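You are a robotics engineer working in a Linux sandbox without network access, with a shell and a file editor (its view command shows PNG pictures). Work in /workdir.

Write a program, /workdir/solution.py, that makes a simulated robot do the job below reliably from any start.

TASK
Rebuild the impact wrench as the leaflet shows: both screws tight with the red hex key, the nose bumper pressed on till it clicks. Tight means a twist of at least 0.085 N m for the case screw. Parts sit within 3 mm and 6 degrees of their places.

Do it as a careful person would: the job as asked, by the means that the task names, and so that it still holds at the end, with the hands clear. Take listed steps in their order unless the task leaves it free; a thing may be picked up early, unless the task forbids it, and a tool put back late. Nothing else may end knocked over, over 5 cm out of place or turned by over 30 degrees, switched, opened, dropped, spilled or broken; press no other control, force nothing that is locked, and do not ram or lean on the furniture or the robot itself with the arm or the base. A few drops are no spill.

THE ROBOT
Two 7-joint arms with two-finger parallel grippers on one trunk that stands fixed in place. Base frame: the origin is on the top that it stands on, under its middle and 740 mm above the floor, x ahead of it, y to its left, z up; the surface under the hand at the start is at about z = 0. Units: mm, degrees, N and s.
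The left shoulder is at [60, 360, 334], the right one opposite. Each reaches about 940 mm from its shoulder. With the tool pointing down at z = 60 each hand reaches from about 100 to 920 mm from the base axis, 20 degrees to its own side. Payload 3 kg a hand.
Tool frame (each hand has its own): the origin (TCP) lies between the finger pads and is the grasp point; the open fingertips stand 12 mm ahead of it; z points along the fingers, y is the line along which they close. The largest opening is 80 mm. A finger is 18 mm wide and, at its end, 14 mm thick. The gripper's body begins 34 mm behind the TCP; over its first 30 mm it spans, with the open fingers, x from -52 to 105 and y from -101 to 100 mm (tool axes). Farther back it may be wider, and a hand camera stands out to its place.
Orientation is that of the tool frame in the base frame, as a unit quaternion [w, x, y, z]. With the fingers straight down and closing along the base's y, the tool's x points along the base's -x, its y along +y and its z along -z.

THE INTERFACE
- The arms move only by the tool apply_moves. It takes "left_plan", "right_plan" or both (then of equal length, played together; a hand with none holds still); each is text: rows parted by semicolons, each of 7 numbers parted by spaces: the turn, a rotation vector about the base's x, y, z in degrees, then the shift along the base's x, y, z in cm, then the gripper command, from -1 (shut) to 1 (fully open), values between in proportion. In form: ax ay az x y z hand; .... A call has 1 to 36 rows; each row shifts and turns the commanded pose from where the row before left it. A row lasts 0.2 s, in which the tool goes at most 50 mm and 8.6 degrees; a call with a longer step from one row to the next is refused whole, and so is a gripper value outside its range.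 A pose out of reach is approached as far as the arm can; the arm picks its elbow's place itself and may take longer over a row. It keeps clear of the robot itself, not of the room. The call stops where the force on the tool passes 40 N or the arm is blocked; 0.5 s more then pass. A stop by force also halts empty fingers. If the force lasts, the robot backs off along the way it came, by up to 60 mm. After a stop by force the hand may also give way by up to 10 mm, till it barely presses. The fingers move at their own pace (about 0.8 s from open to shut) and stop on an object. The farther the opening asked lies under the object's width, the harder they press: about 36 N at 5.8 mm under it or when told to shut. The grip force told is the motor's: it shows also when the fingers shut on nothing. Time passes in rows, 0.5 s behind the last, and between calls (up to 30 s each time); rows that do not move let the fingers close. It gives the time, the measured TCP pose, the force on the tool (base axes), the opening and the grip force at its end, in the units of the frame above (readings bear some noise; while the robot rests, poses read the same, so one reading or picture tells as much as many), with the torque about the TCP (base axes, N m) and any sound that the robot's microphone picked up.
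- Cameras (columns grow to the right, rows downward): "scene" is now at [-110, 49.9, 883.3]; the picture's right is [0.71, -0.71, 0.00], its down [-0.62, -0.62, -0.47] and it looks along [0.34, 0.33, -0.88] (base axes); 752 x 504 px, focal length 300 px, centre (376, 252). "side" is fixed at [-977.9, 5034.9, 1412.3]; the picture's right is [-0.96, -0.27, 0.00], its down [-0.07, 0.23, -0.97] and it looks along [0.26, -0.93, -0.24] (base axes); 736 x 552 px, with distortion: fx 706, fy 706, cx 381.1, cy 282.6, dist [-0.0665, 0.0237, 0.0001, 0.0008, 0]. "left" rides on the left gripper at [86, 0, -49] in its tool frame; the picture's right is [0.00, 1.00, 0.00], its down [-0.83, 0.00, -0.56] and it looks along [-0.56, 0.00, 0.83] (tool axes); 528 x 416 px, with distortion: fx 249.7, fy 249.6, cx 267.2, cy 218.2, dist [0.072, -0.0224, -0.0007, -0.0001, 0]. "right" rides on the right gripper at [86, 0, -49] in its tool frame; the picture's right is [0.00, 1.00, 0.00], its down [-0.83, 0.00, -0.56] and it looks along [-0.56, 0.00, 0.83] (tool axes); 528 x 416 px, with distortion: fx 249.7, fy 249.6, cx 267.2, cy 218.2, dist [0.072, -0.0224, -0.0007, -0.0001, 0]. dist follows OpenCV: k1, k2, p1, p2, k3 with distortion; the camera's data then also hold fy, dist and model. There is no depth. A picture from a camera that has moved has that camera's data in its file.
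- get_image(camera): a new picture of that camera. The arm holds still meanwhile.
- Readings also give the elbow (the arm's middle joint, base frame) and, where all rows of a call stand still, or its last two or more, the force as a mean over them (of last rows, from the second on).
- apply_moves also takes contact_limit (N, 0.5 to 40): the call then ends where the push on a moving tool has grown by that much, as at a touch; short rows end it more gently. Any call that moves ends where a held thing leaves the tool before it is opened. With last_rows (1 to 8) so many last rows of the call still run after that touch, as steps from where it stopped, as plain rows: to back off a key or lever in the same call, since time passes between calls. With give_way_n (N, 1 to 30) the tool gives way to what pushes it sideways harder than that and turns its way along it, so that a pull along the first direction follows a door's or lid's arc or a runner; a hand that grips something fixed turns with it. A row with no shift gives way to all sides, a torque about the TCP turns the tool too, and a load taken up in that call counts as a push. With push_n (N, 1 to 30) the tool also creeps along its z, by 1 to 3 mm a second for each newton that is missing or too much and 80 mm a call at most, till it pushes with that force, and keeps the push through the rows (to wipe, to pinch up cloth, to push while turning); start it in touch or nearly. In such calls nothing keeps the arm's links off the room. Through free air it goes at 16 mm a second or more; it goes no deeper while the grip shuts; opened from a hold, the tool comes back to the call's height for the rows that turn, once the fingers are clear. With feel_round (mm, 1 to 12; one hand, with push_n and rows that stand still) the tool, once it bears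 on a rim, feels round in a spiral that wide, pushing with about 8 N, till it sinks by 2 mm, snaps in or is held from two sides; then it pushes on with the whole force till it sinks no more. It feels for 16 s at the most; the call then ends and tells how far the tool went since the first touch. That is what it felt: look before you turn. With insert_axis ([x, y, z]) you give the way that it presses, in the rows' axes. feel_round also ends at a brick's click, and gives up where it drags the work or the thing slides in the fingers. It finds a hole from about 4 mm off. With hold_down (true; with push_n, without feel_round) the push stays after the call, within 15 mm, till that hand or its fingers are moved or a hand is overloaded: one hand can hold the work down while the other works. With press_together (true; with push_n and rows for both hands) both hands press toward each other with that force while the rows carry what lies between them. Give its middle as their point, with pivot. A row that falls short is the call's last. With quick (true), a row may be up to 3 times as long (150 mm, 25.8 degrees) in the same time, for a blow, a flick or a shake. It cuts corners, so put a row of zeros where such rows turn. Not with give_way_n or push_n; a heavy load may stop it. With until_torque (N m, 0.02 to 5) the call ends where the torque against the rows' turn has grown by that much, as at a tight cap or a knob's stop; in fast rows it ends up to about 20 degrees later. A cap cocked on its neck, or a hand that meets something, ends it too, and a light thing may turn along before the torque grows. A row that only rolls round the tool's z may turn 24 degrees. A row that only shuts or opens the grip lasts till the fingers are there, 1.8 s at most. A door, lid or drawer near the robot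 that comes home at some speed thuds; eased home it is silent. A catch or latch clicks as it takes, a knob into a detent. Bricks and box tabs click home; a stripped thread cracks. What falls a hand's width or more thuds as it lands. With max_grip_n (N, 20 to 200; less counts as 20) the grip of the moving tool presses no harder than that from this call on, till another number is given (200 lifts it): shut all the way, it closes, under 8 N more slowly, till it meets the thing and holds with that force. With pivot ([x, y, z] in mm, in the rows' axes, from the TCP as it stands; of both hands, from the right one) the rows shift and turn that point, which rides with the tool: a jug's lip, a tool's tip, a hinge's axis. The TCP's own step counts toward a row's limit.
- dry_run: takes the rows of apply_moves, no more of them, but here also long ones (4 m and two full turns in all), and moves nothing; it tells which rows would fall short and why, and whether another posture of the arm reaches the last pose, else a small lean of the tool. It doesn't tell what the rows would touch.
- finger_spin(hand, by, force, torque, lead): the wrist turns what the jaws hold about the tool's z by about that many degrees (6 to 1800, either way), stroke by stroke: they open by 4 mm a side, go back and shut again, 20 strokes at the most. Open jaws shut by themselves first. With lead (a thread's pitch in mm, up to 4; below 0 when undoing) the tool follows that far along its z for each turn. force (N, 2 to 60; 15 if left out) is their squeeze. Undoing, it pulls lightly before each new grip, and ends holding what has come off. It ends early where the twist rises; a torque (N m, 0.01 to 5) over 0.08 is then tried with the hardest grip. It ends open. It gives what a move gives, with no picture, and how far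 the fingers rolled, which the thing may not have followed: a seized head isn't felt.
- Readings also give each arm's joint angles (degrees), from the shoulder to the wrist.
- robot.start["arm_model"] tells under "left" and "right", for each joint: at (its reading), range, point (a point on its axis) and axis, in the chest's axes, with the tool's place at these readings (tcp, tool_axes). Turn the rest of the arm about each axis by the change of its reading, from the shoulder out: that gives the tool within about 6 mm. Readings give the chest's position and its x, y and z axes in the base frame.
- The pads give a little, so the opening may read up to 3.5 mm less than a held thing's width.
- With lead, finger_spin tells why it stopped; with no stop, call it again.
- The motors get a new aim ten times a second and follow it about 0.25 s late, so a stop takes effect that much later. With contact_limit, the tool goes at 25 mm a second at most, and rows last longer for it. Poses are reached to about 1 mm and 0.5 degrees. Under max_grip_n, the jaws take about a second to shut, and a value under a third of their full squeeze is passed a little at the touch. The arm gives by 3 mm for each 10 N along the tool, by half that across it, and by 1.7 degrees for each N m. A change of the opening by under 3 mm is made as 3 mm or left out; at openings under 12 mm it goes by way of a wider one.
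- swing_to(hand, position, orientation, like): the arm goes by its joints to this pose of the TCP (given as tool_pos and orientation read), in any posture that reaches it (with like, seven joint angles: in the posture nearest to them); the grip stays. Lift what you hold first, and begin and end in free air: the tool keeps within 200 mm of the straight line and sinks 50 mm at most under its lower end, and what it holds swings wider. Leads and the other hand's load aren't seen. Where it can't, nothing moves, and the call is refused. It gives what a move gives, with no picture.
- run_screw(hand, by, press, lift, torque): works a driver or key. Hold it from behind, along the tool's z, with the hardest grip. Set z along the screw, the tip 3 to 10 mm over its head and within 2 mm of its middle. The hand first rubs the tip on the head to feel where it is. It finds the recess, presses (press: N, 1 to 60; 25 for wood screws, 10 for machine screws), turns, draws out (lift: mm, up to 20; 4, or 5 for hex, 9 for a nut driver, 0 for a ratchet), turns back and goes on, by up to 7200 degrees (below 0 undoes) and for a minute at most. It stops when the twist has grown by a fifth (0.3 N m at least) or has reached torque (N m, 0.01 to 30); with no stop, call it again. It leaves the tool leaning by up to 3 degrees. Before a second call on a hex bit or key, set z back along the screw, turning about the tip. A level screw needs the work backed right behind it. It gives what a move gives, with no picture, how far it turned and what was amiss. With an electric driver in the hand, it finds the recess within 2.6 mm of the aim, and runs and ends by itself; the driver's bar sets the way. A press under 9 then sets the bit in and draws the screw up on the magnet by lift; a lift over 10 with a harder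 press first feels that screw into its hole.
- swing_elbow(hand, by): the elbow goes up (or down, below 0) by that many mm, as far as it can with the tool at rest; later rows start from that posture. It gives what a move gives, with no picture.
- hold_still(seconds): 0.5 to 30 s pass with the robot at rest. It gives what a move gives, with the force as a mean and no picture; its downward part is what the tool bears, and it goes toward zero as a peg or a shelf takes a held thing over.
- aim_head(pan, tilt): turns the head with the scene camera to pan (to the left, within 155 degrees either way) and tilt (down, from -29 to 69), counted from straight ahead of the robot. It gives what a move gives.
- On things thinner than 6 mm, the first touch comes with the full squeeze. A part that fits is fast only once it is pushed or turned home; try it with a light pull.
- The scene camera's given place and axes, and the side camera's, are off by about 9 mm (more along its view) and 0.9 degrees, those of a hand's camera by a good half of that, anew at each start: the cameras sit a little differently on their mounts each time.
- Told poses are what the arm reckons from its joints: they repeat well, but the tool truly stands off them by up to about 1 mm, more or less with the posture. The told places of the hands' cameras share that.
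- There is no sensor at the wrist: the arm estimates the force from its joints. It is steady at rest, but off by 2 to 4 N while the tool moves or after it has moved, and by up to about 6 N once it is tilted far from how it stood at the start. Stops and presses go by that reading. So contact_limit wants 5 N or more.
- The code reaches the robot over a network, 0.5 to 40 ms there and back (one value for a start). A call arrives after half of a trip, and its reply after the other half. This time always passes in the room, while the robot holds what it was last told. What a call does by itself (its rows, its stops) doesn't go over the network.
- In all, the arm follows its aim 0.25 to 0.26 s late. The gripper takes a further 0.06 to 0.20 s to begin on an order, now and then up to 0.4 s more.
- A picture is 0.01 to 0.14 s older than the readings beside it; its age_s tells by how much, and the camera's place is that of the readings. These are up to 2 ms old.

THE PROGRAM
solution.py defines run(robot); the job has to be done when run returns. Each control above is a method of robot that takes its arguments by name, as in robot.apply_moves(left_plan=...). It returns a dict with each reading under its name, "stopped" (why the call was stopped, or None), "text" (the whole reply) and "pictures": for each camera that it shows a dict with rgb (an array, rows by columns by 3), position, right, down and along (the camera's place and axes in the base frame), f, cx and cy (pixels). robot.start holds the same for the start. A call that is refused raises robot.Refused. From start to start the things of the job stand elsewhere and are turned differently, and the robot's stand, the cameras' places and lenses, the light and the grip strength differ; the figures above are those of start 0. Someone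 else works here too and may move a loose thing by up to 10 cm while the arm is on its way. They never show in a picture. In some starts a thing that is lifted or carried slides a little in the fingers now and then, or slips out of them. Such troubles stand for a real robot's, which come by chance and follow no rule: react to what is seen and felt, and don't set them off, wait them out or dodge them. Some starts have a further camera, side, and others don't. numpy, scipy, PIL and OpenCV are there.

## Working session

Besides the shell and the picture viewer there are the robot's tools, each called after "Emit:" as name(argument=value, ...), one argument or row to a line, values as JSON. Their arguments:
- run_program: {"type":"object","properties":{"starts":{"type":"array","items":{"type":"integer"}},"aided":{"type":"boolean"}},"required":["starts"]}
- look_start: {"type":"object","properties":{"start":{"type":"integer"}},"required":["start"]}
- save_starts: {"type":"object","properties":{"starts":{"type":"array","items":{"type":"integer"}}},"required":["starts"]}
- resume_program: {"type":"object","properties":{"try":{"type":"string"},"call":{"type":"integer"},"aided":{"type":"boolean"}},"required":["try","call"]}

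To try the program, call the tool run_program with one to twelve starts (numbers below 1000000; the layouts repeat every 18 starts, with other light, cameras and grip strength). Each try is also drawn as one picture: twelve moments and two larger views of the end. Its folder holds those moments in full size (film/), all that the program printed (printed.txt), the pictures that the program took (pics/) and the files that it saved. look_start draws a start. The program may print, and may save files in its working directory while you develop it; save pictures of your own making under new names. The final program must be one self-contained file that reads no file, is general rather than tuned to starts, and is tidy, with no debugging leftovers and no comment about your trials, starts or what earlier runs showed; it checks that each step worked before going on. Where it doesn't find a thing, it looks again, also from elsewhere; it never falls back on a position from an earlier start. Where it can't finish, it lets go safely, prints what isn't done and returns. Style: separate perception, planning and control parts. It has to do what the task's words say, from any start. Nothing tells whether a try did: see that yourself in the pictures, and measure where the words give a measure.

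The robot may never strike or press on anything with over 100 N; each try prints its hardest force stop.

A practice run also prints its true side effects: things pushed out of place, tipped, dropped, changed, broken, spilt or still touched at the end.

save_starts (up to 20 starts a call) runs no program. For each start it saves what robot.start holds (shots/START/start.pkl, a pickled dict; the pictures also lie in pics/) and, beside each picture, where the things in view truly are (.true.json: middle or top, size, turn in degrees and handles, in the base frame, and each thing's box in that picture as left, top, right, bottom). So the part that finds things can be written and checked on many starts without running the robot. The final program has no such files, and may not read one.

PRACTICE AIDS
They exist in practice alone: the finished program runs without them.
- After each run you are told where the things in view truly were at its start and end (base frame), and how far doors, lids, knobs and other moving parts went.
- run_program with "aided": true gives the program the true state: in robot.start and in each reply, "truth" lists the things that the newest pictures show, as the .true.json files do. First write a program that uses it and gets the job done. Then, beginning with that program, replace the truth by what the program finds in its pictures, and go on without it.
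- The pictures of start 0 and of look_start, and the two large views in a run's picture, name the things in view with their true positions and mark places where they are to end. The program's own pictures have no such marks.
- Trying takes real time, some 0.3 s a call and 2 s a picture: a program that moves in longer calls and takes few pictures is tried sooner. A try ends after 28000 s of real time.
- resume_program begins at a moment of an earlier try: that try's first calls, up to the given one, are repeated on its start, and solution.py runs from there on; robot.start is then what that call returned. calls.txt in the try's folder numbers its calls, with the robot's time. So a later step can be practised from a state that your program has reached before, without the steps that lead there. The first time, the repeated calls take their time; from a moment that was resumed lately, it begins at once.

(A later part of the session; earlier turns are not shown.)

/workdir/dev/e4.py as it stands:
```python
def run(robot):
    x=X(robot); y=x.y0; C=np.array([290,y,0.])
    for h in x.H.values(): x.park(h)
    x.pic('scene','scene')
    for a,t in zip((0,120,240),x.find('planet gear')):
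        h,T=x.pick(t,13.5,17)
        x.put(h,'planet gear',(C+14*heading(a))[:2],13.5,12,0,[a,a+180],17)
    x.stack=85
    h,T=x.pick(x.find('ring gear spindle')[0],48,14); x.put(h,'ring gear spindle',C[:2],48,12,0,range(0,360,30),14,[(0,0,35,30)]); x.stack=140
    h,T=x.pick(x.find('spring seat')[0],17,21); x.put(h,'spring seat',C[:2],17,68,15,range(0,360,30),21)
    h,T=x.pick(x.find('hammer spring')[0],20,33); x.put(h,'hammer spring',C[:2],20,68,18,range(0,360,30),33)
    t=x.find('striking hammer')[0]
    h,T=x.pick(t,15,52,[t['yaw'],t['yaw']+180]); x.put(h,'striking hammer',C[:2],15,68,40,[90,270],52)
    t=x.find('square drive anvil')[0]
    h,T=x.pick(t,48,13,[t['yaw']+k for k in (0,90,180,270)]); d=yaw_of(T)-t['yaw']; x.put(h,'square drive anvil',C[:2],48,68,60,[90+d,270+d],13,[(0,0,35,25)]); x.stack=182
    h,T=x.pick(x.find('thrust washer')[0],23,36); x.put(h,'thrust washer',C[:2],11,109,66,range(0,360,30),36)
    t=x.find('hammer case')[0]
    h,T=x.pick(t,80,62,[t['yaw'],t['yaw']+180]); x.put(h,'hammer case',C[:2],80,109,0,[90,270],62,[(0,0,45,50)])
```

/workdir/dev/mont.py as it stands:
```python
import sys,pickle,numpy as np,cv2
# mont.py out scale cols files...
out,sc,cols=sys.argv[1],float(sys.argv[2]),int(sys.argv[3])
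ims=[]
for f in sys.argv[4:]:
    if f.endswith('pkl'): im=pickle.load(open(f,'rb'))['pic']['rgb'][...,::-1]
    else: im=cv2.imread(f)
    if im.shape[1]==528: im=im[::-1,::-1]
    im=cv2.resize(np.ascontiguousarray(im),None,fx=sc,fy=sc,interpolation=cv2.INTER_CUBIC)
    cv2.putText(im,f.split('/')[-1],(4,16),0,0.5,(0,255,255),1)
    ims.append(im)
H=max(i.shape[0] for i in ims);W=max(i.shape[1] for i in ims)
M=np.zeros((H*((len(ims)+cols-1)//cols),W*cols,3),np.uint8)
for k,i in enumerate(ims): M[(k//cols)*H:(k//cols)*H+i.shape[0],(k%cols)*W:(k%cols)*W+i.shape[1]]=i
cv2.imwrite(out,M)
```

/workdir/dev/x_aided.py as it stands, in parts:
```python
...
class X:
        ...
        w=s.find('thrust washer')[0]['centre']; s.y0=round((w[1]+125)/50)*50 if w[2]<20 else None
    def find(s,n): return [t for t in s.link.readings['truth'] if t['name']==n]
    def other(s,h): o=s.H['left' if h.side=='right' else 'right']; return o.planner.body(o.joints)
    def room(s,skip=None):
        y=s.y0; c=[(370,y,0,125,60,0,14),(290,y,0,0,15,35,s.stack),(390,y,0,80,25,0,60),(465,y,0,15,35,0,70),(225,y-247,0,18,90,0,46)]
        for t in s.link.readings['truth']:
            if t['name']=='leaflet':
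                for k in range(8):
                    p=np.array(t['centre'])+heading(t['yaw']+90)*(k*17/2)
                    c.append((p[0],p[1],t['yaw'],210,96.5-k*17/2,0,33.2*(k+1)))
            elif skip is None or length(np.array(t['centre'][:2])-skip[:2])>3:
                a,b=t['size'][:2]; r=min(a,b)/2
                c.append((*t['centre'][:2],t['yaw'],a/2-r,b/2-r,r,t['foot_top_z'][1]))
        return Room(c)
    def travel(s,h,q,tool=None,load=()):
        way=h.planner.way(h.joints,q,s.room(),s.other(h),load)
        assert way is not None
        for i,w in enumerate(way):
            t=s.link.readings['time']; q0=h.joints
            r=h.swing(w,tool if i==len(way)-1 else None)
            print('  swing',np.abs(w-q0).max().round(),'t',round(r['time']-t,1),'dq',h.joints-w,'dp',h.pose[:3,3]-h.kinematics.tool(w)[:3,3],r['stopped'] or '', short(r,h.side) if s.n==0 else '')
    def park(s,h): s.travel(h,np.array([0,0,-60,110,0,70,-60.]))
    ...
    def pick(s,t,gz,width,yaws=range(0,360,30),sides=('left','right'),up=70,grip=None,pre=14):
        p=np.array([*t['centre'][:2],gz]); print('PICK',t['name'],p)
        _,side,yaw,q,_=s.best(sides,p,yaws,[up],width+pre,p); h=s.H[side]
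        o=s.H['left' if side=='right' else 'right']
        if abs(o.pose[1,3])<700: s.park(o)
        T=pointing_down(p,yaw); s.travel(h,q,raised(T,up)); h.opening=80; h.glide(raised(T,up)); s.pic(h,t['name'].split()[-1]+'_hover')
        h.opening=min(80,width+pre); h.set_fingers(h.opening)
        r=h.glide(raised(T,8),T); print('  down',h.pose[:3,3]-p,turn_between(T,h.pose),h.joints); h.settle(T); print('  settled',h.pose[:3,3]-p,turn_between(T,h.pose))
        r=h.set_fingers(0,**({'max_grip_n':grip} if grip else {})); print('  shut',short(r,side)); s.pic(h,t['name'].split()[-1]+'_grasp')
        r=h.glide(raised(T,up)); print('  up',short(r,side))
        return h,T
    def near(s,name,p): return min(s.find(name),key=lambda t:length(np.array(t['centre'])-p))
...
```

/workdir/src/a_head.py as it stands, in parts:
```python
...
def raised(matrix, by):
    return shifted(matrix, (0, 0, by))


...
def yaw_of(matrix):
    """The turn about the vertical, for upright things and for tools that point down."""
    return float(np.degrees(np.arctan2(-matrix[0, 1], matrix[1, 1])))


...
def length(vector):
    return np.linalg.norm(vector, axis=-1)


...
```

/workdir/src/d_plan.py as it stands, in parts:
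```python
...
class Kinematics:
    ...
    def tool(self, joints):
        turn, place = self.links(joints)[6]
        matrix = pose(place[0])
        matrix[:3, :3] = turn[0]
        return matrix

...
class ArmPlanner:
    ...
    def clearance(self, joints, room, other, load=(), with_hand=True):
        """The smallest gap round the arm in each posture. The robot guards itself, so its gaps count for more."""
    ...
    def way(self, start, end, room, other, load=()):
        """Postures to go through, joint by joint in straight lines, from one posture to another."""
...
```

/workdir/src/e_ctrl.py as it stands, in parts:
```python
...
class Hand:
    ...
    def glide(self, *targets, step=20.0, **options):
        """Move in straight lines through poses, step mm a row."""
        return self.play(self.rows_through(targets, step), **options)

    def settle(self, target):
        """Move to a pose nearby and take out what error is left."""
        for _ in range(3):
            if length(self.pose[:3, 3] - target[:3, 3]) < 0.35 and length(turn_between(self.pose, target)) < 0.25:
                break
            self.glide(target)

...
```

Emit:
run_program(
  starts=[2],
  aided=true,
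)

```text
start 2: the program crashed; ended at 68 s after 63 calls; force stops 0; side effects: none; picture: runs/006_start2/film.png
truly, at the start (base frame, mm): planet gear middle [488.0, 207.0, 5.0], turned 170.0 degrees; planet gear middle [204.0, -68.0, 5.0], turned -76.0 degrees; planet gear middle [524.0, 251.0, 5.0], turned -5.0 degrees; ring gear spindle middle [336.0, 144.0, 34.0], turned -145.0 degrees; spring seat middle [157.0, 127.0, 6.0], turned 157.0 degrees; hammer spring middle [102.0, 217.0, 11.0], turned -16.0 degrees; striking hammer middle [296.0, 279.0, 13.0], turned 177.0 degrees; square drive anvil middle [506.0, 84.0, 25.0], turned 147.0 degrees; thrust washer middle [290.0, -125.0, 14.0], turned -90.0 degrees; hammer case middle [379.0, -139.0, 46.0], turned -172.0 degrees; case screw middle [225.0, -185.0, 40.0], turned -90.0 degrees; case screw middle [225.0, -235.0, 40.0], turned -90.0 degrees; nose bumper middle [349.0, -284.0, 6.0], turned -13.0 degrees; leaflet middle [648.0, -86.0, 133.0], turned -91.0 degrees; red hex key middle [225.0, -310.0, 62.0], turned 0.0 degrees
truly, at the end (base frame, mm): planet gear middle [441.0, 221.0, 5.0], turned -111.0 degrees; planet gear middle [188.0, -5.0, 5.0], turned -76.0 degrees; planet gear middle [560.0, 457.0, 5.0], turned -147.0 degrees; ring gear spindle middle [336.0, 144.0, 34.0], turned -145.0 degrees; spring seat middle [157.0, 127.0, 6.0], turned 157.0 degrees; hammer spring middle [102.0, 217.0, 11.0], turned -16.0 degrees; striking hammer middle [296.0, 279.0, 13.0], turned 177.0 degrees; square drive anvil middle [430.0, 105.0, 25.0], turned 165.0 degrees; thrust washer middle [290.0, -125.0, 14.0], turned -90.0 degrees; hammer case middle [379.0, -139.0, 46.0],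 turned -172.0 degrees; case screw middle [225.0, -185.0, 40.0], turned -90.0 degrees; case screw middle [225.0, -235.0, 40.0], turned -90.0 degrees; nose bumper middle [349.0, -284.0, 6.0], turned -13.0 degrees; red hex key middle [225.0, -310.0, 62.0], turned 0.0 degrees; leaflet middle [572.0, 259.0, 138.0], turned -100.0 degrees
9, -0.17] | wrist_torque: [-0.18, 0.25, -0.13] | finger_gap: 0.0 | finger_force: 28.0 | joint angles: [37.6, 20.7, 11.0, 158.1, -67.9, 4.3, 55.6] | stops so far: 7
  up time: 52.1 | tool_pos: [203.8, -68.0, 82.9] | orientation: [0.002, -0.501, 0.865, 0.005] | contact_force: [0.6, 0.8, 0.8] | wrist_torque: [-0.2, -0.05, -0.03] | finger_gap: 0.0 | finger_force: 28.1 | joint angles: [0.8, -0.5, 63.9, 169.2, 4.1, 10.6, 0.6] | stops so far: 7
PUT planet gear [283.   12.1  85.5]
  best (np.float64(0.1058281639574509), 'right', 120, array([ 59.7,   4.5,  -0.6, 150.2,   0.1,  25.3, -61. ]), np.float64(38.5))
  swing 41.0 t 1.7 dq [ 1.5  1.  -1.9  0.2 -1.9 -0.9  1.2] dp [-0.4  0.3 -0.3]  
  swing 63.0 t 2.4 dq [-4.   0.   4.1  0.1  0.1 -0.1 -0. ] dp [-0.1  0.2 -0.4]  
  swing 8.0 t 1.0 dq [-4.6  0.2  4.4  0.  -1.3 -0.3  1.1] dp [-0.1  0.1 -0.8]  
  truth {'name': 'planet gear', 'centre': [188.0, -5.0, 5.0], 'size': [17.0, 17.0, 10.0], 'yaw': -76.0, 'tilt': 0, 'foot_top_z': [0.0, 10.0]} [283.2  11.1 122.6]
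  in [0.4 0.7 8.5] time: 64.0 | tool_pos: [283.4, 12.8, 94.0] | orientation: [0.003, 0.866, -0.5, -0.002] | contact_force: [2.7, 0.6, 0.2] | wrist_torque: [-0.06, 0.33, -0.01] | finger_gap: 0.0 | finger_force: 27.8 | joint angles: [59.0, 9.7, 0.1, 149.6, 0.5, 21.0, -61.4] | stops so far: 7 | stopped in row 6 (right hand): the force on the tool changed by as much as was asked; the commanded pose now lies on the row's line, as far along as the tool got
  truth {'name': 'planet gear', 'centre': [188.0, -5.0, 5.0], 'size': [17.0, 17.0, 10.0], 'yaw': -76.0, 'tilt': 0, 'foot_top_z': [0.0, 10.0]}
  truth {'name': 'planet gear', 'centre': [188.0, -5.0, 5.0], 'size': [17.0, 17.0, 10.0], 'yaw': -76.0, 'tilt': 0, 'foot_top_z': [0.0, 10.0]}
PICK planet gear [524.  251.   13.5]
Traceback (most recent call last):
  File "solution.py", line 523, in run
    h,T=x.pick(t,13.5,17)
        ~~~~~~^^^^^^^^^^^
  File "solution.py", line 498, in pick
    _,side,yaw,q,_=s.best(sides,p,yaws,[up],width+pre,p); h=s.H[side]
                   ~~~~~~^^^^^^^^^^^^^^^^^^^^^^^^^^^^^^^
  File "solution.py", line 495, in best
    res.sort(key=lambda r:r[0]); print('  best',res[0]); return res[0]
                                                ~~~^^^
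IndexError: list index out of range
```

```bash
cd /workdir; cut -c1-520 runs/006_start2/printed.txt | head -36
```

```text
  swing 63.0 t 3.2 dq [-15.3  -0.2  15.4   0.2  -0.3  -0.1   0.2] dp [ 0.3 -0.6  0.3]  time: 3.2 | tool_pos: [340.2, 844.0, 389.5] | orientation: [-0.001, 0.001, 1.0, 0.002] | contact_force: [1.2, -0.6, -0.1] | wrist_torque: [0.2, 0.25, -0.03] | finger_gap: 79.9 | finger_force: 0.1 | joint angles: [-15.3, -0.2, -44.6, 110.2, -0.3, 69.9, -59.8]
  swing 78.0 t 3.3 dq [-25.6   0.2  25.7  -0.2   0.    0.2   0.1] dp [ 1.   0.2 -0.2]  time: 6.5 | tool_pos: [340.9, -844.4, 389.0] | orientation: [-0.002, 0.0, 1.0, 0.001] | contact_force: [0.7, 0.4, -0.8] | wrist_torque: [-0.02, 0.16, -0.22] | finger_gap: 79.9 | finger_force: 0.0 | joint angles: [-25.6, 0.2, -34.3, 109.8, 0.0, 70.2, -59.9]
PICK planet gear [488.  207.   13.5]
  best (np.float64(0.022269353647573795), 'right', 240, array([  52.9,   46.3,    0.1,   86.8,   -0.1,   46.9, -187. ]), np.float64(37.49999999999999))
  swing 127.0 t 2.8 dq [-25.6  -8.1  -6.9   5.5  -9.6  33.2  49.4] dp [ 126.3 -394.1   44.9] stopped (right hand): the arm was blocked; the commanded pose is now the measured one 
  down [  65.7 -202.4   93.9] [-18.3   1.9 -38.7] [  33.6   36.7    5.7   97.6  -12.6   62.8 -154.9]
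  settled [  67.1 -197.2   93.8] [-17.6   1.7 -38.1]
  shut time: 18.6 | tool_pos: [555.1, 9.8, 107.3] | orientation: [0.123, 0.971, 0.185, -0.088] | contact_force: [1.2, 1.0, 1.1] | mean force: [1.17, 0.98, 1.09] | wrist_torque: [-0.1, 0.13, -0.08] | finger_gap: 0.0 | finger_force: 28.2 | joint angles: [33.6, 37.0, 6.0, 97.1, -12.7, 62.3, -155.2] | the right forearm leant on something, up to 5 N | stops so far: 6
  up time: 19.5 | tool_pos: [554.9, 14.5, 106.5] | orientation: [0.12, 0.97, 0.19, -0.09] | contact_force: [2.2, 0.9, 0.5] | wrist_torque: [0.09, 0.35, -0.06] | finger_gap: 0.0 | finger_force: 27.8 | joint angles: [33.6, 37.6, 6.3, 96.3, -12.6, 62.6, -155.6] | the right forearm leant on something, up to 91 N | stops so far: 7 | stopped in row 2 (right hand): the arm was blocked (hand on something outside); the commanded pose is now the measured one
PUT planet gear [304.    0.   85.5]
  best (np.float64(0.15462347716828195), 'right', 0, array([ 55. ,   4.7,   0.9, 150. ,  -0.2,  25.3,  56. ]), np.float64(38.5))
  swing 11.0 t 1.1 dq [-0.9 -0.1  1.1  0.2 -0.5 -0.3  0.3] dp [-0.1  0.4  0.2]  
  swing 213.0 t 5.7 dq [-3.2  0.1  3.2 -0.1  0.9  0.2 -0.4] dp [-0.   0.3  0.2]  
  swing 19.0 t 1.1 dq [-4.3  0.3  4.  -0.2 -0.7 -0.   0.6] dp [ 0.2  0.1 -1.6]  
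  truth {'name': 'planet gear', 'centre': [204.0, -68.0, 5.0], 'size': [17.0, 17.0, 10.0], 'yaw': -76.0, 'tilt': 0, 'foot_top_z': [0.0, 10.0]} [303.9   0.1 122. ]
  in [-0.1 -0.1  8.4] time: 34.5 | tool_pos: [303.9, -0.1, 93.9] | orientation: [0.0, 0.001, 1.0, 0.002] | contact_force: [1.1, 0.4, 2.3] | wrist_torque: [-0.2, 0.32, -0.14] | finger_gap: 0.0 | finger_force: 28.1 | joint angles: [50.7, 9.7, 4.7, 149.8, -2.0, 20.3, 57.3] | stops so far: 7 | stopped in row 7 (right hand): the force on the tool changed by as much as was asked; the commanded pose now lies on the row's line, as far along as the tool got
  truth {'name': 'planet gear', 'centre': [204.0, -68.0, 5.0], 'size': [17.0, 17.0, 10.0], 'yaw': -76.0, 'tilt': 0, 'foot_top_z': [0.0, 10.0]}
  truth {'name': 'planet gear', 'centre': [204.0, -68.0, 5.0], 'size': [17.0, 17.0, 10.0], 'yaw': -76.0, 'tilt': 0, 'foot_top_z': [0.0, 10.0]}
PICK planet gear [204.  -68.   13.5]
  best (np.float64(38.13809439068276), 'right', 60, array([  8.3,  -0.6,  56.2, 168.9,   2.6,  11.5,   2. ]), np.float64(10.514194407025961))
  swing 8.0 t 1.0 dq [-0.4 -0.1  0.3  0.  -0.   0.1 -0.2] dp [ 0.4 -0.4  0.2]  
  swing 76.0 t 2.5 dq [ 0.2 -0.1 -0.2  0.1  0.4 -0.  -0.1] dp [0.3 0.3 0.4]  
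  swing 34.0 t 1.5 dq [-0.3 -0.1  0.4  0.   0.5  0.1 -0.6] dp [0.1 0.2 0.3]  
  down [ 0.7 -0.1  0.1] [-0.  -0.2  0.1] [ 37.3  20.6  11.2 158.2 -67.8   4.3  55.5]
  settled [0.6 0.6 0.2] [-0.  -0.2  0.1]
  shut time: 50.6 | tool_pos: [204.5, -67.7, 13.5] | orientation: [0.001, -0.501, 0.866, -0.001] | contact_force: [1.7, 0.1, -0.3] | mean force: [1.89, 0.29, -0.17] | wrist_torque: [-0.18, 0.25, -0.13] | finger_gap: 0.0 | finger_force: 28.0 | joint angles: [37.6, 20.7, 11.0, 158.1, -67.9, 4.3, 55.6] | stops so far: 7
  up time: 52.1 | tool_pos: [203.8, -68.0, 82.9] | orientation: [0.002, -0.501, 0.865, 0.005] | contact_force: [0.6, 0.8, 0.8] | wrist_torque: [-0.2, -0.05, -0.03] | finger_gap: 0.0 | finger_force: 28.1 | joint angles: [0.8, -0.5, 63.9, 169.2, 4.1, 10.6, 0.6] | stops so far: 7
PUT planet gear [283.   12.1  85.5]
  best (np.float64(0.1058281639574509), 'right', 120, array([ 59.7,   4.5,  -0.6, 150.2,   0.1,  25.3, -61. ]), np.float64(38.5))
  swing 41.0 t 1.7 dq [ 1.5  1.  -1.9  0.2 -1.9 -0.9  1.2] dp [-0.4  0.3 -0.3]  
  swing 63.0 t 2.4 dq [-4.   0.   4.1  0.1  0.1 -0.1 -0. ] dp [-0.1  0.2 -0.4]  
  swing 8.0 t 1.0 dq [-4.6  0.2  4.4  0.  -1.3 -0.3  1.1] dp [-0.1  0.1 -0.8]  
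  truth {'name': 'planet gear', 'centre': [188.0, -5.0, 5.0], 'size': [17.0, 17.0, 10.0], 'yaw': -76.0, 'tilt': 0, 'foot_top_z': [0.0, 10.0]} [283.2  11.1 122.6]
  in [0.4 0.7 8.5] time: 64.0 | tool_pos: [283.4, 12.8, 94.0] | orientation: [0.003, 0.866, -0.5, -0.002] | contact_force: [2.7, 0.6, 0.2] | wrist_torque: [-0.06, 0.33, -0.01] | finger_gap: 0.0 | finger_force: 27.8 | joint angles: [59.0, 9.7, 0.1, 149.6, 0.5, 21.0, -61.4] | stops so far: 7 | stopped in row 6 (right hand): the force on the tool changed by as much as was asked; the commanded pose now lies on the row's line, as far along as the tool got
  truth {'name': 'planet gear', 'centre': [188.0, -5.0, 5.0], 'size': [17.0, 17.0, 10.0], 'yaw': -76.0, 'tilt': 0, 'foot_top_z': [0.0, 10.0]}
  truth {'name': 'planet gear', 'centre': [188.0, -5.0, 5.0], 'size': [17.0, 17.0, 10.0], 'yaw': -76.0, 'tilt': 0, 'foot_top_z': [0.0, 10.0]}
```

View /workdir/runs/006_start2/film.png

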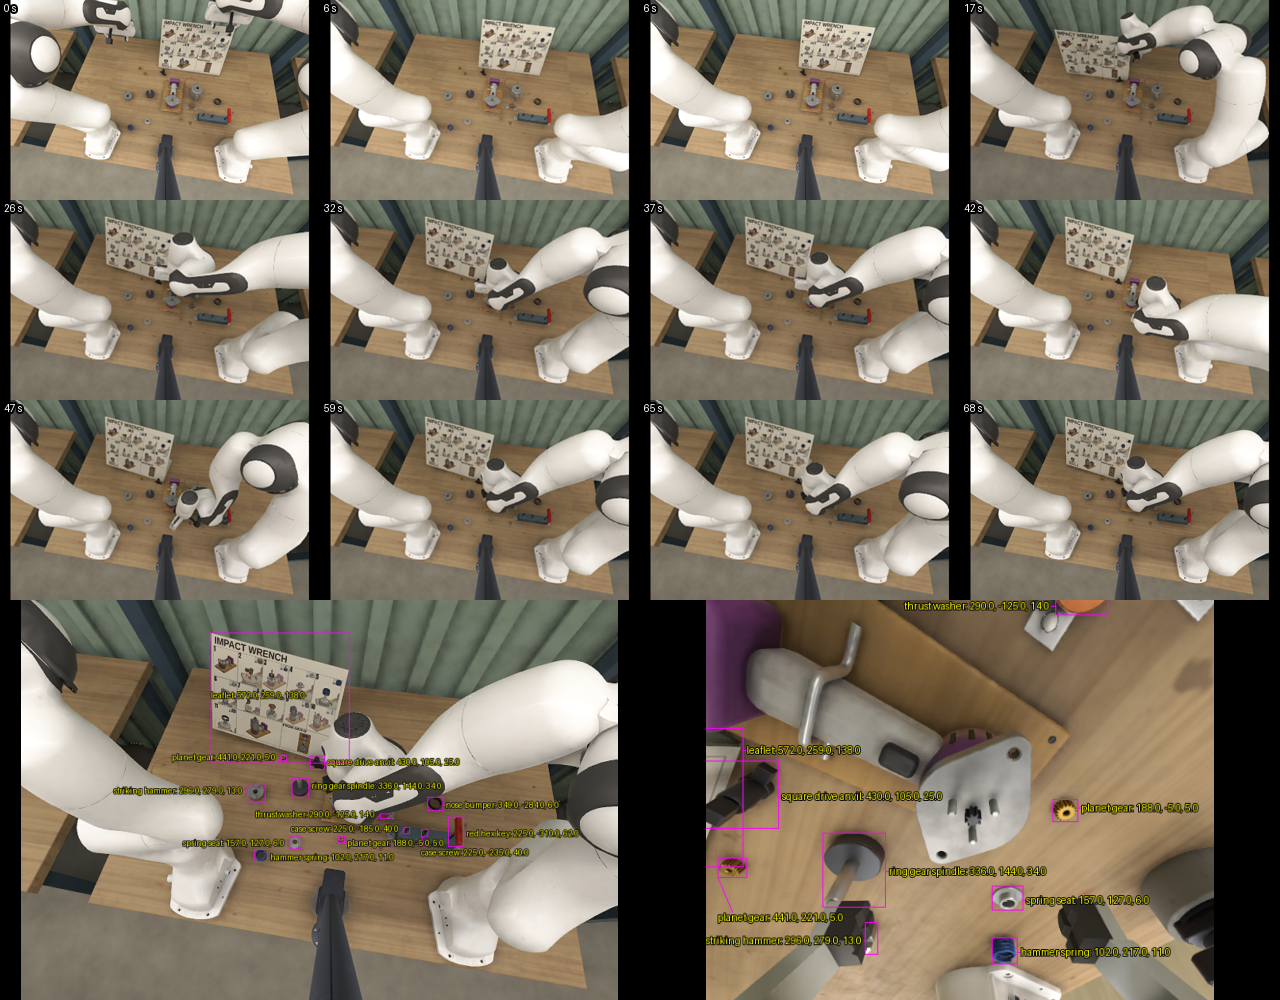

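```bash
cd /workdir && cat > dev/t3.py <<'EOF'
import pickle,time
for f in ('src/a_head.py','src/d_plan.py','src/e_ctrl.py','dev/x_aided.py'): exec(open('/workdir/'+f).read())
d=pickle.load(open('runs/006_start2/001_scene.pkl','rb'))
print([t['name'] for t in d['truth']])
class R: start=d
x=X(R); h=x.H['right']; room=x.room()
a=h.joints; b=np.array([52.9,46.3,0.1,86.8,-0.1,46.9,-187.])
S=np.linspace(a,b,11)
for q,c in zip(S,h.planner.clearance(S,room,x.other(h))): print(q,h.kinematics.tool(q)[:3,3],c)
print(h.planner.way(a,b,room,x.other(h)))
EOF
python3 dev/t3.py; head -20 runs/006_start2/calls.txt
```

```text
['planet gear', 'planet gear', 'planet gear', 'ring gear spindle', 'spring seat', 'hammer spring', 'striking hammer', 'square drive anvil', 'thrust washer', 'hammer case', 'case screw', 'case screw', 'nose bumper']
[-25.6   0.2 -34.3 109.8   0.   70.2 -59.9] [ 341.  -844.4  388.9] 138.0
[-17.8   4.8 -30.9 107.5  -0.   67.9 -72.6] [ 447.  -795.2  372.1] 138.0
[ -9.9   9.4 -27.4 105.2  -0.   65.5 -85.3] [ 543.  -722.4  350.9] 138.0
[ -2.1  14.  -24.  102.9  -0.   63.2 -98. ] [ 623.6 -628.5  325.8] 138.0
[   5.8   18.6  -20.5  100.6   -0.    60.9 -110.7] [ 683.6 -516.9  297. ] 138.0
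[  13.6   23.2  -17.1   98.3   -0.1   58.5 -123.4] [ 719.2 -392.7  265.1] 138.0
[  21.5   27.9  -13.7   96.    -0.1   56.2 -136.2] [ 727.4 -261.6  230.8] 138.0
[  29.3   32.5  -10.2   93.7   -0.1   53.9 -148.9] [ 707.3 -129.8  194.8] 138.0
[  37.2   37.1   -6.8   91.4   -0.1   51.6 -161.6] [659.1  -3.8 157.7] 138.0
[  45.    41.7   -3.3   89.1   -0.1   49.2 -174.3] [584.8 110.3 120.4] 75.53609086820406
[  52.9   46.3    0.1   86.8   -0.1   46.9 -187. ] [487.7 207.1  83.5] 61.50821202816515
[array([  52.9,   46.3,    0.1,   86.8,   -0.1,   46.9, -187. ])]
1 3.2 s swing_to
2 6.5 s swing_to
3 6.5 s get_image
4 9.3 s swing_to
5 12.1 s apply_moves
6 12.1 s get_image
7 14.1 s apply_moves
8 15.0 s apply_moves
9 15.8 s apply_moves
10 16.5 s apply_moves
11 17.3 s apply_moves
12 18.6 s apply_moves
13 18.6 s get_image
14 19.5 s apply_moves
15 20.6 s swing_to
16 26.3 s swing_to
17 27.4 s swing_to
18 28.1 s apply_moves
19 28.8 s apply_moves
20 29.5 s apply_moves
```

```bash
cd /workdir && python3 - <<'EOF'
import pickle,glob
for f in sorted(glob.glob('runs/006_start2/*.pkl')):
    d=pickle.load(open(f,'rb')); print(f,d['time'],d['right_tool_pos'],[t['centre'][:2] for t in d['truth'] if t['name']=='planet gear'])
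s=open('dev/x_aided.py').read()
s=s.replace("def find(s,n): return [t for t in s.link.readings['truth'] if t['name']==n]","""def things(s):
        new=s.link.readings['truth']; names={t['name'] for t in new}; out=[]
        for n in names|{t['name'] for t in s.T}:
            a=[t for t in new if t['name']==n]; b=[t for t in s.T if t['name']==n]
            while a and b and len(b)>0 and len(a)<len([t for t in s.T if t['name']==n]):
                far=max(b,key=lambda t:min(length(np.array(t['centre'])-u['centre']) for u in a)); a.append(far); b.remove(far)
            out+=a or b
        s.T=out; return out
    def find(s,n): return [t for t in s.things() if t['name']==n]""")
s=s.replace("for t in s.link.readings['truth']:\n            if t['name']=='leaflet'","for t in s.things():\n            if t['name']=='leaflet'")
s=s.replace("""        h.opening=min(80,width+pre); h.set""","""        t2=s.near(t['name'],p)
        if length(np.array(t2['centre'][:2])-p[:2])>2: print('MOVED',t2); return s.pick(t2,gz,width,[y+t2['yaw']-t['yaw'] for y in yaws],sides,up,grip,pre)
        h.opening=min(80,width+pre); h.set""")
s=s.replace("h.settle(T); print('  settled'","""t2=s.near(t['name'],p)
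        if length(np.array(t2['centre'][:2])-p[:2])>2: print('MOVED LATE',t2); h.glide(raised(T,up)); return s.pick(t2,gz,width,[y+t2['yaw']-t['yaw'] for y in yaws],sides,up,grip,pre)
        h.settle(T); print('  settled'""")
s=s.replace("        return h,T","        s.d=yaw_of(T)-t['yaw']; return h,T")
s=s.replace("            print('  swing'","            assert not r['stopped'], r['stopped']\n            print('  swing'")
open('dev/x_aided.py','w').write(s)
s=open('dev/e4.py').read()
s=s.replace("d=yaw_of(T)-t['yaw']","d=x.d")
open('dev/e4.py','w').write(s)
EOF
cat src/a_head.py src/d_plan.py src/e_ctrl.py dev/x_aided.py dev/e4.py > solution.py
```

```text
runs/006_start2/001_scene.pkl 6.5 [340.9, -844.4, 389.0] [[488.0, 207.0], [204.0, -68.0], [524.0, 251.0]]
runs/006_start2/002_gear_hover.pkl 12.1 [554.3, 1.4, 109.4] [[449.0, 220.0], [204.0, -68.0], [512.0, 464.0]]
runs/006_start2/003_gear_grasp.pkl 18.6 [555.1, 9.8, 107.3] [[446.0, 220.0], [204.0, -68.0], [512.0, 464.0]]
runs/006_start2/004_gear_held.pkl 29.5 [303.9, 0.1, 122.0] [[441.0, 221.0], [204.0, -68.0], [560.0, 457.0]]
runs/006_start2/005_gear_entry.pkl 32.6 [304.1, 0.1, 100.2] [[441.0, 221.0], [204.0, -68.0], [560.0, 457.0]]
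runs/006_start2/006_gear_in.pkl 34.5 [303.9, -0.1, 93.9] [[441.0, 221.0], [204.0, -68.0], [560.0, 457.0]]
runs/006_start2/007_gear_done.pkl 38.4 [304.4, 0.1, 138.0] [[441.0, 221.0], [204.0, -68.0], [560.0, 457.0]]
runs/006_start2/008_gear_hover.pkl 44.1 [203.8, -67.7, 82.9] [[441.0, 221.0], [203.0, -63.0], [560.0, 457.0]]
runs/006_start2/009_gear_grasp.pkl 50.6 [204.5, -67.7, 13.5] [[441.0, 221.0], [188.0, -5.0], [560.0, 457.0]]
runs/006_start2/010_gear_held.pkl 59.3 [283.2, 11.1, 122.6] [[441.0, 221.0], [188.0, -5.0], [560.0, 457.0]]
runs/006_start2/011_gear_entry.pkl 62.3 [283.2, 11.4, 100.7] [[441.0, 221.0], [188.0, -5.0], [560.0, 457.0]]
runs/006_start2/012_gear_in.pkl 64.0 [283.4, 12.8, 94.0] [[441.0, 221.0], [188.0, -5.0], [560.0, 457.0]]
runs/006_start2/013_gear_done.pkl 67.8 [283.0, 11.1, 137.2] [[441.0, 221.0], [188.0, -5.0], [560.0, 457.0]]
```

Emit:
run_program(
  starts=[2],
  aided=true,
)

```text
start 2: the program crashed; ended at 138 s after 127 calls; force stops 0; side effects: wrench seat is still touched; picture: runs/007_start2/film.png
truly, at the start (base frame, mm): planet gear middle [488.0, 207.0, 5.0], turned 170.0 degrees; planet gear middle [204.0, -68.0, 5.0], turned -76.0 degrees; planet gear middle [524.0, 251.0, 5.0], turned -5.0 degrees; ring gear spindle middle [336.0, 144.0, 34.0], turned -145.0 degrees; spring seat middle [157.0, 127.0, 6.0], turned 157.0 degrees; hammer spring middle [102.0, 217.0, 11.0], turned -16.0 degrees; striking hammer middle [296.0, 279.0, 13.0], turned 177.0 degrees; square drive anvil middle [506.0, 84.0, 25.0], turned 147.0 degrees; thrust washer middle [290.0, -125.0, 14.0], turned -90.0 degrees; hammer case middle [379.0, -139.0, 46.0], turned -172.0 degrees; case screw middle [225.0, -185.0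, 40.0], turned -90.0 degrees; case screw middle [225.0, -235.0, 40.0], turned -90.0 degrees; nose bumper middle [349.0, -284.0, 6.0], turned -13.0 degrees; leaflet middle [648.0, -86.0, 133.0], turned -91.0 degrees; red hex key middle [225.0, -310.0, 62.0], turned 0.0 degrees
truly, at the end (base frame, mm): planet gear middle [369.0, 0.0, 54.0], turned -84.0 degrees; planet gear middle [294.0, 12.0, 79.0], turned -61.0 degrees; planet gear middle [286.0, -14.0, 79.0], turned 68.0 degrees; ring gear spindle middle [290.0, 0.0, 108.0], turned -145.0 degrees; spring seat middle [156.0, 127.0, 76.0], turned 158.0 degrees; hammer spring middle [102.0, 217.0, 11.0], turned -16.0 degrees; striking hammer middle [296.0, 279.0, 13.0], turned 177.0 degrees; square drive anvil middle [506.0, 84.0, 25.0], turned 147.0 degrees; thrust washer middle [290.0, -125.0, 14.0], turned -90.0 degrees; hammer case middle [379.0, -139.0, 46.0], turned -172.0 degrees; case screw middle [225.0, -185.0, 40.0], turned -90.0 degrees; case screw middle [225.0, -235.0, 40.0], turned -90.0 degrees; nose bumper middle [349.0, -284.0, 6.0], turned -13.0 degrees; red hex key middle [225.0, -310.0, 62.0], turned 0.0 degrees
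ng 27.0 t 1.3 dq [-0.1 -0.3  0.   0.2 -0.   0.3 -0.2] dp [0.2 0.5 0.1]  
  down [-0.3  0.   0.2] [ 0.   0.3 -0.1] [  68.    21.7  -14.4  154.2 -131.3   -7.4    6. ]
  settled [0.6 0.  0.2] [ 0.   0.2 -0.2]
  shut time: 136.3 | tool_pos: [157.4, 127.9, 17.1] | orientation: [-0.001, 1.0, -0.002, 0.003] | contact_force: [0.6, -0.8, -0.5] | mean force: [0.68, -0.82, -0.43] | wrist_torque: [-0.05, 0.07, 0.0] | finger_gap: 21.4 | finger_force: 36.7 | joint angles: [68.8, 21.5, -15.1, 154.4, -131.3, -6.9, 6.0]
  up time: 137.8 | tool_pos: [156.6, 126.8, 87.2] | orientation: [0.001, 1.0, 0.0, -0.002] | contact_force: [2.1, -0.1, -1.9] | wrist_torque: [-0.06, 0.23, -0.09] | finger_gap: 21.4 | finger_force: 35.8 | joint angles: [109.6, 13.9, -51.7, 153.6, -147.2, -20.8, 27.6]
PUT spring seat [290.   0. 104.]
  best (np.float64(2.0029270285080902), 'left', 240, array([ 46.3,  -5.8,  11.4, 150.6,   2. ,  35.1, -64. ]), np.float64(30.0))
Traceback (most recent call last):
  File "solution.py", line 540, in run
    h,T=x.pick(x.find('spring seat')[0],17,21); x.put(h,'spring seat',C[:2],17,68,15,range(0,360,30),21)
                                                ~~~~~^^^^^^^^^^^^^^^^^^^^^^^^^^^^^^^^^^^^^^^^^^^^^^^^^^^
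  File "solution.py", line 524, in put
    T=pointing_down(p,yaw); s.travel(h,q,raised(T,up),load); h.settle(raised(T,up)); s.pic(h,name.split()[-1]+'_held')
                            ~~~~~~~~^^^^^^^^^^^^^^^^^^^^^^^
  File "solution.py", line 485, in travel
    r=h.swing(w,tool if i==len(way)-1 else None)
  File "solution.py", line 442, in swing
    return self.link.call("swing_to", hand=self.side, position=tool[:3, 3].tolist(),
           ~~~~~~~~~~~~~~^^^^^^^^^^^^^^^^^^^^^^^^^^^^^^^^^^^^^^^^^^^^^^^^^^^^^^^^^^^
  File "solution.py", line 367, in call
    reply = getattr(self.robot, name)(**arguments)
Refused: it found no way there; nothing moved
```

```bash
cd /workdir; sed -e "s/'size': \[[^]]*\], //; s/| wrist_torque[^|]*//; s/| orientation[^|]*//; s/| joint angles[^|]*//; s/np.float64//g" runs/007_start2/printed.txt | cut -c1-260 | head -80 | tail -78;  python3 dev/mont.py m1.png 0.9 4 runs/007_start2/*_{held,entry,in,done}.pkl
```

```text
PICK planet gear [488.  207.   13.5]
  best ((0.1723355239290989), 'left', 270, array([ 18.9,  13.7,   0.7, 145.9,  -0.4,  20.4, -70. ]), (27.09845502265513))
  swing 51.0 t 3.1 dq [ 0.2 -0.1 -0.3 -0.1  0.   0.2  0. ] dp [0.8 0.7 1. ]  
  down [ 0.2 -0.3  0. ] [0.  0.3 0.2] [ 18.7  26.    0.7 142.8  -0.7  11.5 -69.8]
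  settled [ 0.  -0.1  0. ] [ 0.  -0.2  0.1]
  shut time: 15.8 | tool_pos: [487.9, 206.9, 13.4] | contact_force: [1.5, 1.1, -0.9] | mean force: [1.59, 1.42, -0.75] | finger_gap: 16.3 | finger_force: 36.0 
  up time: 17.1 | tool_pos: [487.5, 206.6, 84.2] | contact_force: [0.0, 1.3, -2.3] | finger_gap: 16.3 | finger_force: 36.0 
PUT planet gear [304.    0.   85.5]
  best ((0.15454641336820477), 'left', 0, array([ 55. ,   4.7,   0.9, 150. ,  -0.2,  25.3,  56. ]), (38.5))
  swing 125.0 t 3.7 dq [-2.6  0.1  2.4 -0.1 -0.1 -0.  -0.4] dp [ 0.4  0.3 -0.8]  
  truth {'name': 'planet gear', 'centre': [304.0, -1.0, 114.0], 'yaw': -100.0, 'tilt': 0, 'foot_top_z': [109.0, 119.0]} [304.4  -0.5 122.3]
  in [-0.2 -0.3  9.8] time: 27.8 | tool_pos: [303.8, -0.3, 95.3] | contact_force: [1.0, -0.5, 1.1] | finger_gap: 16.3 | finger_force: 36.0 | stopped in row 7 (left hand): the force on the tool changed by as much as was asked; the commanded pose now lies on the
  truth {'name': 'planet gear', 'centre': [303.0, 0.0, 87.0], 'yaw': -100.0, 'tilt': 0, 'foot_top_z': [82.0, 92.0]}
  truth {'name': 'planet gear', 'centre': [369.0, 0.0, 54.0], 'yaw': -84.0, 'tilt': 180, 'foot_top_z': [49.0, 59.0]}
PICK planet gear [204.  -68.   13.5]
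  best ((35.23232118930714), 'left', 60, array([   6.5,   28.5,   57.8,  142.7,  -50.6,   31.5, -193. ]), (10.514194407025961))
  swing 19.0 t 1.4 dq [-0.9 -0.1  0.7  0.   0.3 -0.1 -0.4] dp [0.7 0.7 0.2]  
  swing 261.0 t 6.8 dq [ 1.4  3.  -1.3 -0.5 -4.   1.8  2.9] dp [ 0.4  0.1 -0. ]  
  swing 38.0 t 1.7 dq [-0.6  0.4  0.4 -0.1 -1.1  0.1  0.9] dp [ 0.2 -0.1  0.1]  
  down [ 0.3 -0.1 -0.4] [ 0.   0.2 -0.2] [  17.7   38.8   43.5  137.6  -65.6   28.1 -183.1]
  settled [-0.1  0.1  0.1] [-0.4 -0.2 -0.4]
  shut time: 48.9 | tool_pos: [204.1, -68.1, 13.6] | contact_force: [1.2, 0.1, -1.5] | mean force: [1.06, 0.27, -1.32] | finger_gap: 16.0 | finger_force: 36.1 
  up time: 50.9 | tool_pos: [204.0, -69.0, 83.2] | contact_force: [0.4, -0.6, -0.3] | finger_gap: 16.0 | finger_force: 35.8 
PUT planet gear [283.   12.1  85.5]
  best ((3.6568921208273104), 'left', 120, array([  80. ,    2. ,  -22.3,  154. ,    1.9,   24.2, -184. ]), (38.5))
  swing 15.0 t 1.2 dq [-0.2  0.4  0.1 -0.2 -0.6  0.3  0.5] dp [-0.1 -0.2  0.1]  
  swing 97.0 t 3.4 dq [-3.2  0.2  3.3 -0.2  0.8  0.2 -0.4] dp [ 0.1 -0.4  0.2]  
  swing 9.0 t 1.0 dq [-3.3  0.3  3.3 -0.2 -0.1  0.   0.1] dp [ 0.  -0.4 -1.2]  
  truth {'name': 'planet gear', 'centre': [283.0, 12.0, 114.0], 'yaw': -16.0, 'tilt': 1, 'foot_top_z': [109.0, 119.0]} [282.9  12.2 122.7]
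  in [ 0.4 -0.2 10.4] time: 62.7 | tool_pos: [283.4, 11.9, 95.9] | contact_force: [0.0, -0.9, 0.4] | finger_gap: 16.3 | finger_force: 36.1 | stopped in row 6 (left hand): the force on the tool changed by as much as was asked; the commanded pose now lies on the
  truth {'name': 'planet gear', 'centre': [283.0, 11.0, 87.0], 'yaw': -16.0, 'tilt': 1, 'foot_top_z': [82.0, 92.0]}
  truth {'name': 'planet gear', 'centre': [294.0, 12.0, 79.0], 'yaw': -60.0, 'tilt': 90, 'foot_top_z': [68.0, 89.0]}
PICK planet gear [524.  251.   13.5]
  best ((0.39177270141465204), 'left', 90, array([ 11.6,  16.1,   1.5, 141.7,  -1.1,  22.2, 104. ]), (27.432334330346766))
  swing 286.0 t 7.7 dq [ 2.2 -0.  -2.  -0.2  1.   0.5 -0.7] dp [ 0.  -0.5  0.7]  
  down [ 0.8 -0.9  0.1] [0.2 0.4 0.4] [ 14.3  27.9  -0.8 138.5   1.   14.  103. ]
  settled [ 0.   0.  -0.1] [-0.2 -0.2 -0.1]
  shut time: 80.8 | tool_pos: [524.1, 251.0, 13.4] | contact_force: [-0.9, 1.1, -0.1] | mean force: [-0.86, 1.24, -0.35] | finger_gap: 16.3 | finger_force: 36.1 
  up time: 82.3 | tool_pos: [523.4, 251.3, 83.7] | contact_force: [-0.5, 0.6, -1.0] | finger_gap: 16.3 | finger_force: 35.8 
PUT planet gear [283.  -12.1  85.5]
  best ((0.10577474230275642), 'left', 240, array([ 59.7,   4.5,  -0.6, 150.2,   0.1,  25.3, -61. ]), (24.403315331431788))
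  swing 8.0 t 1.0 dq [ 0.2 -0.  -0.2 -0.1  0.1  0.2  0. ] dp [-0.3 -0.2  0.4]  
  swing 163.0 t 4.5 dq [-5.4  0.1  5.4 -0.2  0.6  0.2 -0.3] dp [-0.1 -0.8 -0. ]  
  swing 9.0 t 0.9 dq [-5.9  0.3  5.7 -0.2 -1.  -0.1  0.9] dp [ 0.4 -0.8 -0.7]  
  truth {'name': 'planet gear', 'centre': [294.0, 12.0, 79.0], 'yaw': -60.0, 'tilt': 90, 'foot_top_z': [68.0, 89.0]} [283.2 -11.8 122.5]
  in [0.5 0.4 9.9] time: 95.6 | tool_pos: [283.5, -11.7, 95.4] | contact_force: [0.8, 2.4, 0.2] | finger_gap: 16.3 | finger_force: 35.8 | stopped in row 6 (left hand): the force on the tool changed by as much as was asked; the commanded pose now lies on the ro
  truth {'name': 'planet gear', 'centre': [283.0, -12.0, 87.0], 'yaw': 145.0, 'tilt': 0, 'foot_top_z': [82.0, 92.0]}
  truth {'name': 'planet gear', 'centre': [286.0, -14.0, 79.0], 'yaw': 68.0, 'tilt': 90, 'foot_top_z': [68.0, 90.0]}
PICK ring gear spindle [336. 144.  48.]
  best ((4.864433157289869), 'left', 240, array([ 37.8,  -5.5,   0.3, 165.2,   0.1,  20.3, -82. ]), (47.11625319730049))
  swing 21.0 t 1.5 dq [ 0.2  0.  -0.2 -0.   0.4 -0.1 -0.2] dp [ 0.1 -0.1 -0.1]  
  down [-0.6  0.   0.2] [ 0.   0.  -0.3] [ 37.5  10.8   0.4 163.2  -0.5   5.9 -81.8]
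  settled [-0.1  0.   0.2] [-0.  -0.   0.2]
  shut time: 107.0 | tool_pos: [336.0, 144.0, 48.1] | contact_force: [2.0, -0.7, 1.4] | mean force: [1.6, -0.78, 1.53] | finger_gap: 13.9 | finger_force: 35.6 
  up time: 108.3 | tool_pos: [336.2, 144.5, 117.6] | contact_force: [-0.9, -0.7, -1.3] | finger_gap: 13.9 | finger_force: 36.0 
PUT ring gear spindle [290.   0. 120.]
  best ((4.218239413553972), 'left', 240, array([ 31.6,  -2.3,  26.1, 151.1,   2. ,  31. , -64. ]), (56.002738570814316))
  swing 25.0 t 2.4 dq [ 13.7   0.2 -14.    0.1  -1.1  -0.2   0.7] dp [ 0.3  0.5 -0.6]  
  truth {'name': 'ring gear spindle', 'centre': [290.0, -2.0, 144.0], 'yaw': -145.0, 'tilt': 0, 'foot_top_z': [110.0, 178.0]} [289.8  -1.6 158.1]
  in [ 0.  -0.3  2.3] time: 119.6 | tool_pos: [290.0, -0.3, 122.3] | contact_force: [1.9, 0.9, -0.4] | finger_gap: 13.9 | finger_force: 36.1 | stopped in row 12 (left hand): the force on the tool changed by as much as was asked; the commanded pose now lies on 
  truth {'name': 'ring gear spindle', 'centre': [290.0, 0.0, 108.0], 'yaw': -145.0, 'tilt': 0, 'foot_top_z': [74.0, 142.0]}
  truth {'name': 'ring gear spindle', 'centre': [290.0, 0.0, 108.0], 'yaw': -145.0, 'tilt': 0, 'foot_top_z': [74.0, 142.0]}
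PICK spring seat [157. 127.  17.]
  best ((29.785750100488418), 'left', 180, array([ 106.7,   13.3,  -47.8,  153. , -150.8,  -20.4,   32. ]), (32.46070674158662))
  swing 37.0 t 2.0 dq [-2.4 -0.1  2.4 -0.   0.3 -0.1 -0.3] dp [0.5 0.1 0.5]  
  swing 89.0 t 2.8 dq [-3.1 -0.   3.1 -0.1  0.  -0.2  0.1] dp [-0.1  0.   0.8]  
  swing 27.0 t 1.3 dq [-0.1 -0.3  0.   0.2 -0.   0.3 -0.2] dp [0.2 0.5 0.1]  
  down [-0.3  0.   0.2] [ 0.   0.3 -0.1] [  68.    21.7  -14.4  154.2 -131.3   -7.4    6. ]
  settled [0.6 0.  0.2] [ 0.   0.2 -0.2]
  shut time: 136.3 | tool_pos: [157.4, 127.9, 17.1] | contact_force: [0.6, -0.8, -0.5] | mean force: [0.68, -0.82, -0.43] | finger_gap: 21.4 | finger_force: 36.7 
  up time: 137.8 | tool_pos: [156.6, 126.8, 87.2] | contact_force: [2.1, -0.1, -1.9] | finger_gap: 21.4 | finger_force: 35.8 
PUT spring seat [290.   0. 104.]
  best ((2.0029270285080902), 'left', 240, array([ 46.3,  -5.8,  11.4, 150.6,   2. ,  35.1, -64. ]), (30.0))
Traceback (most recent call last):
```

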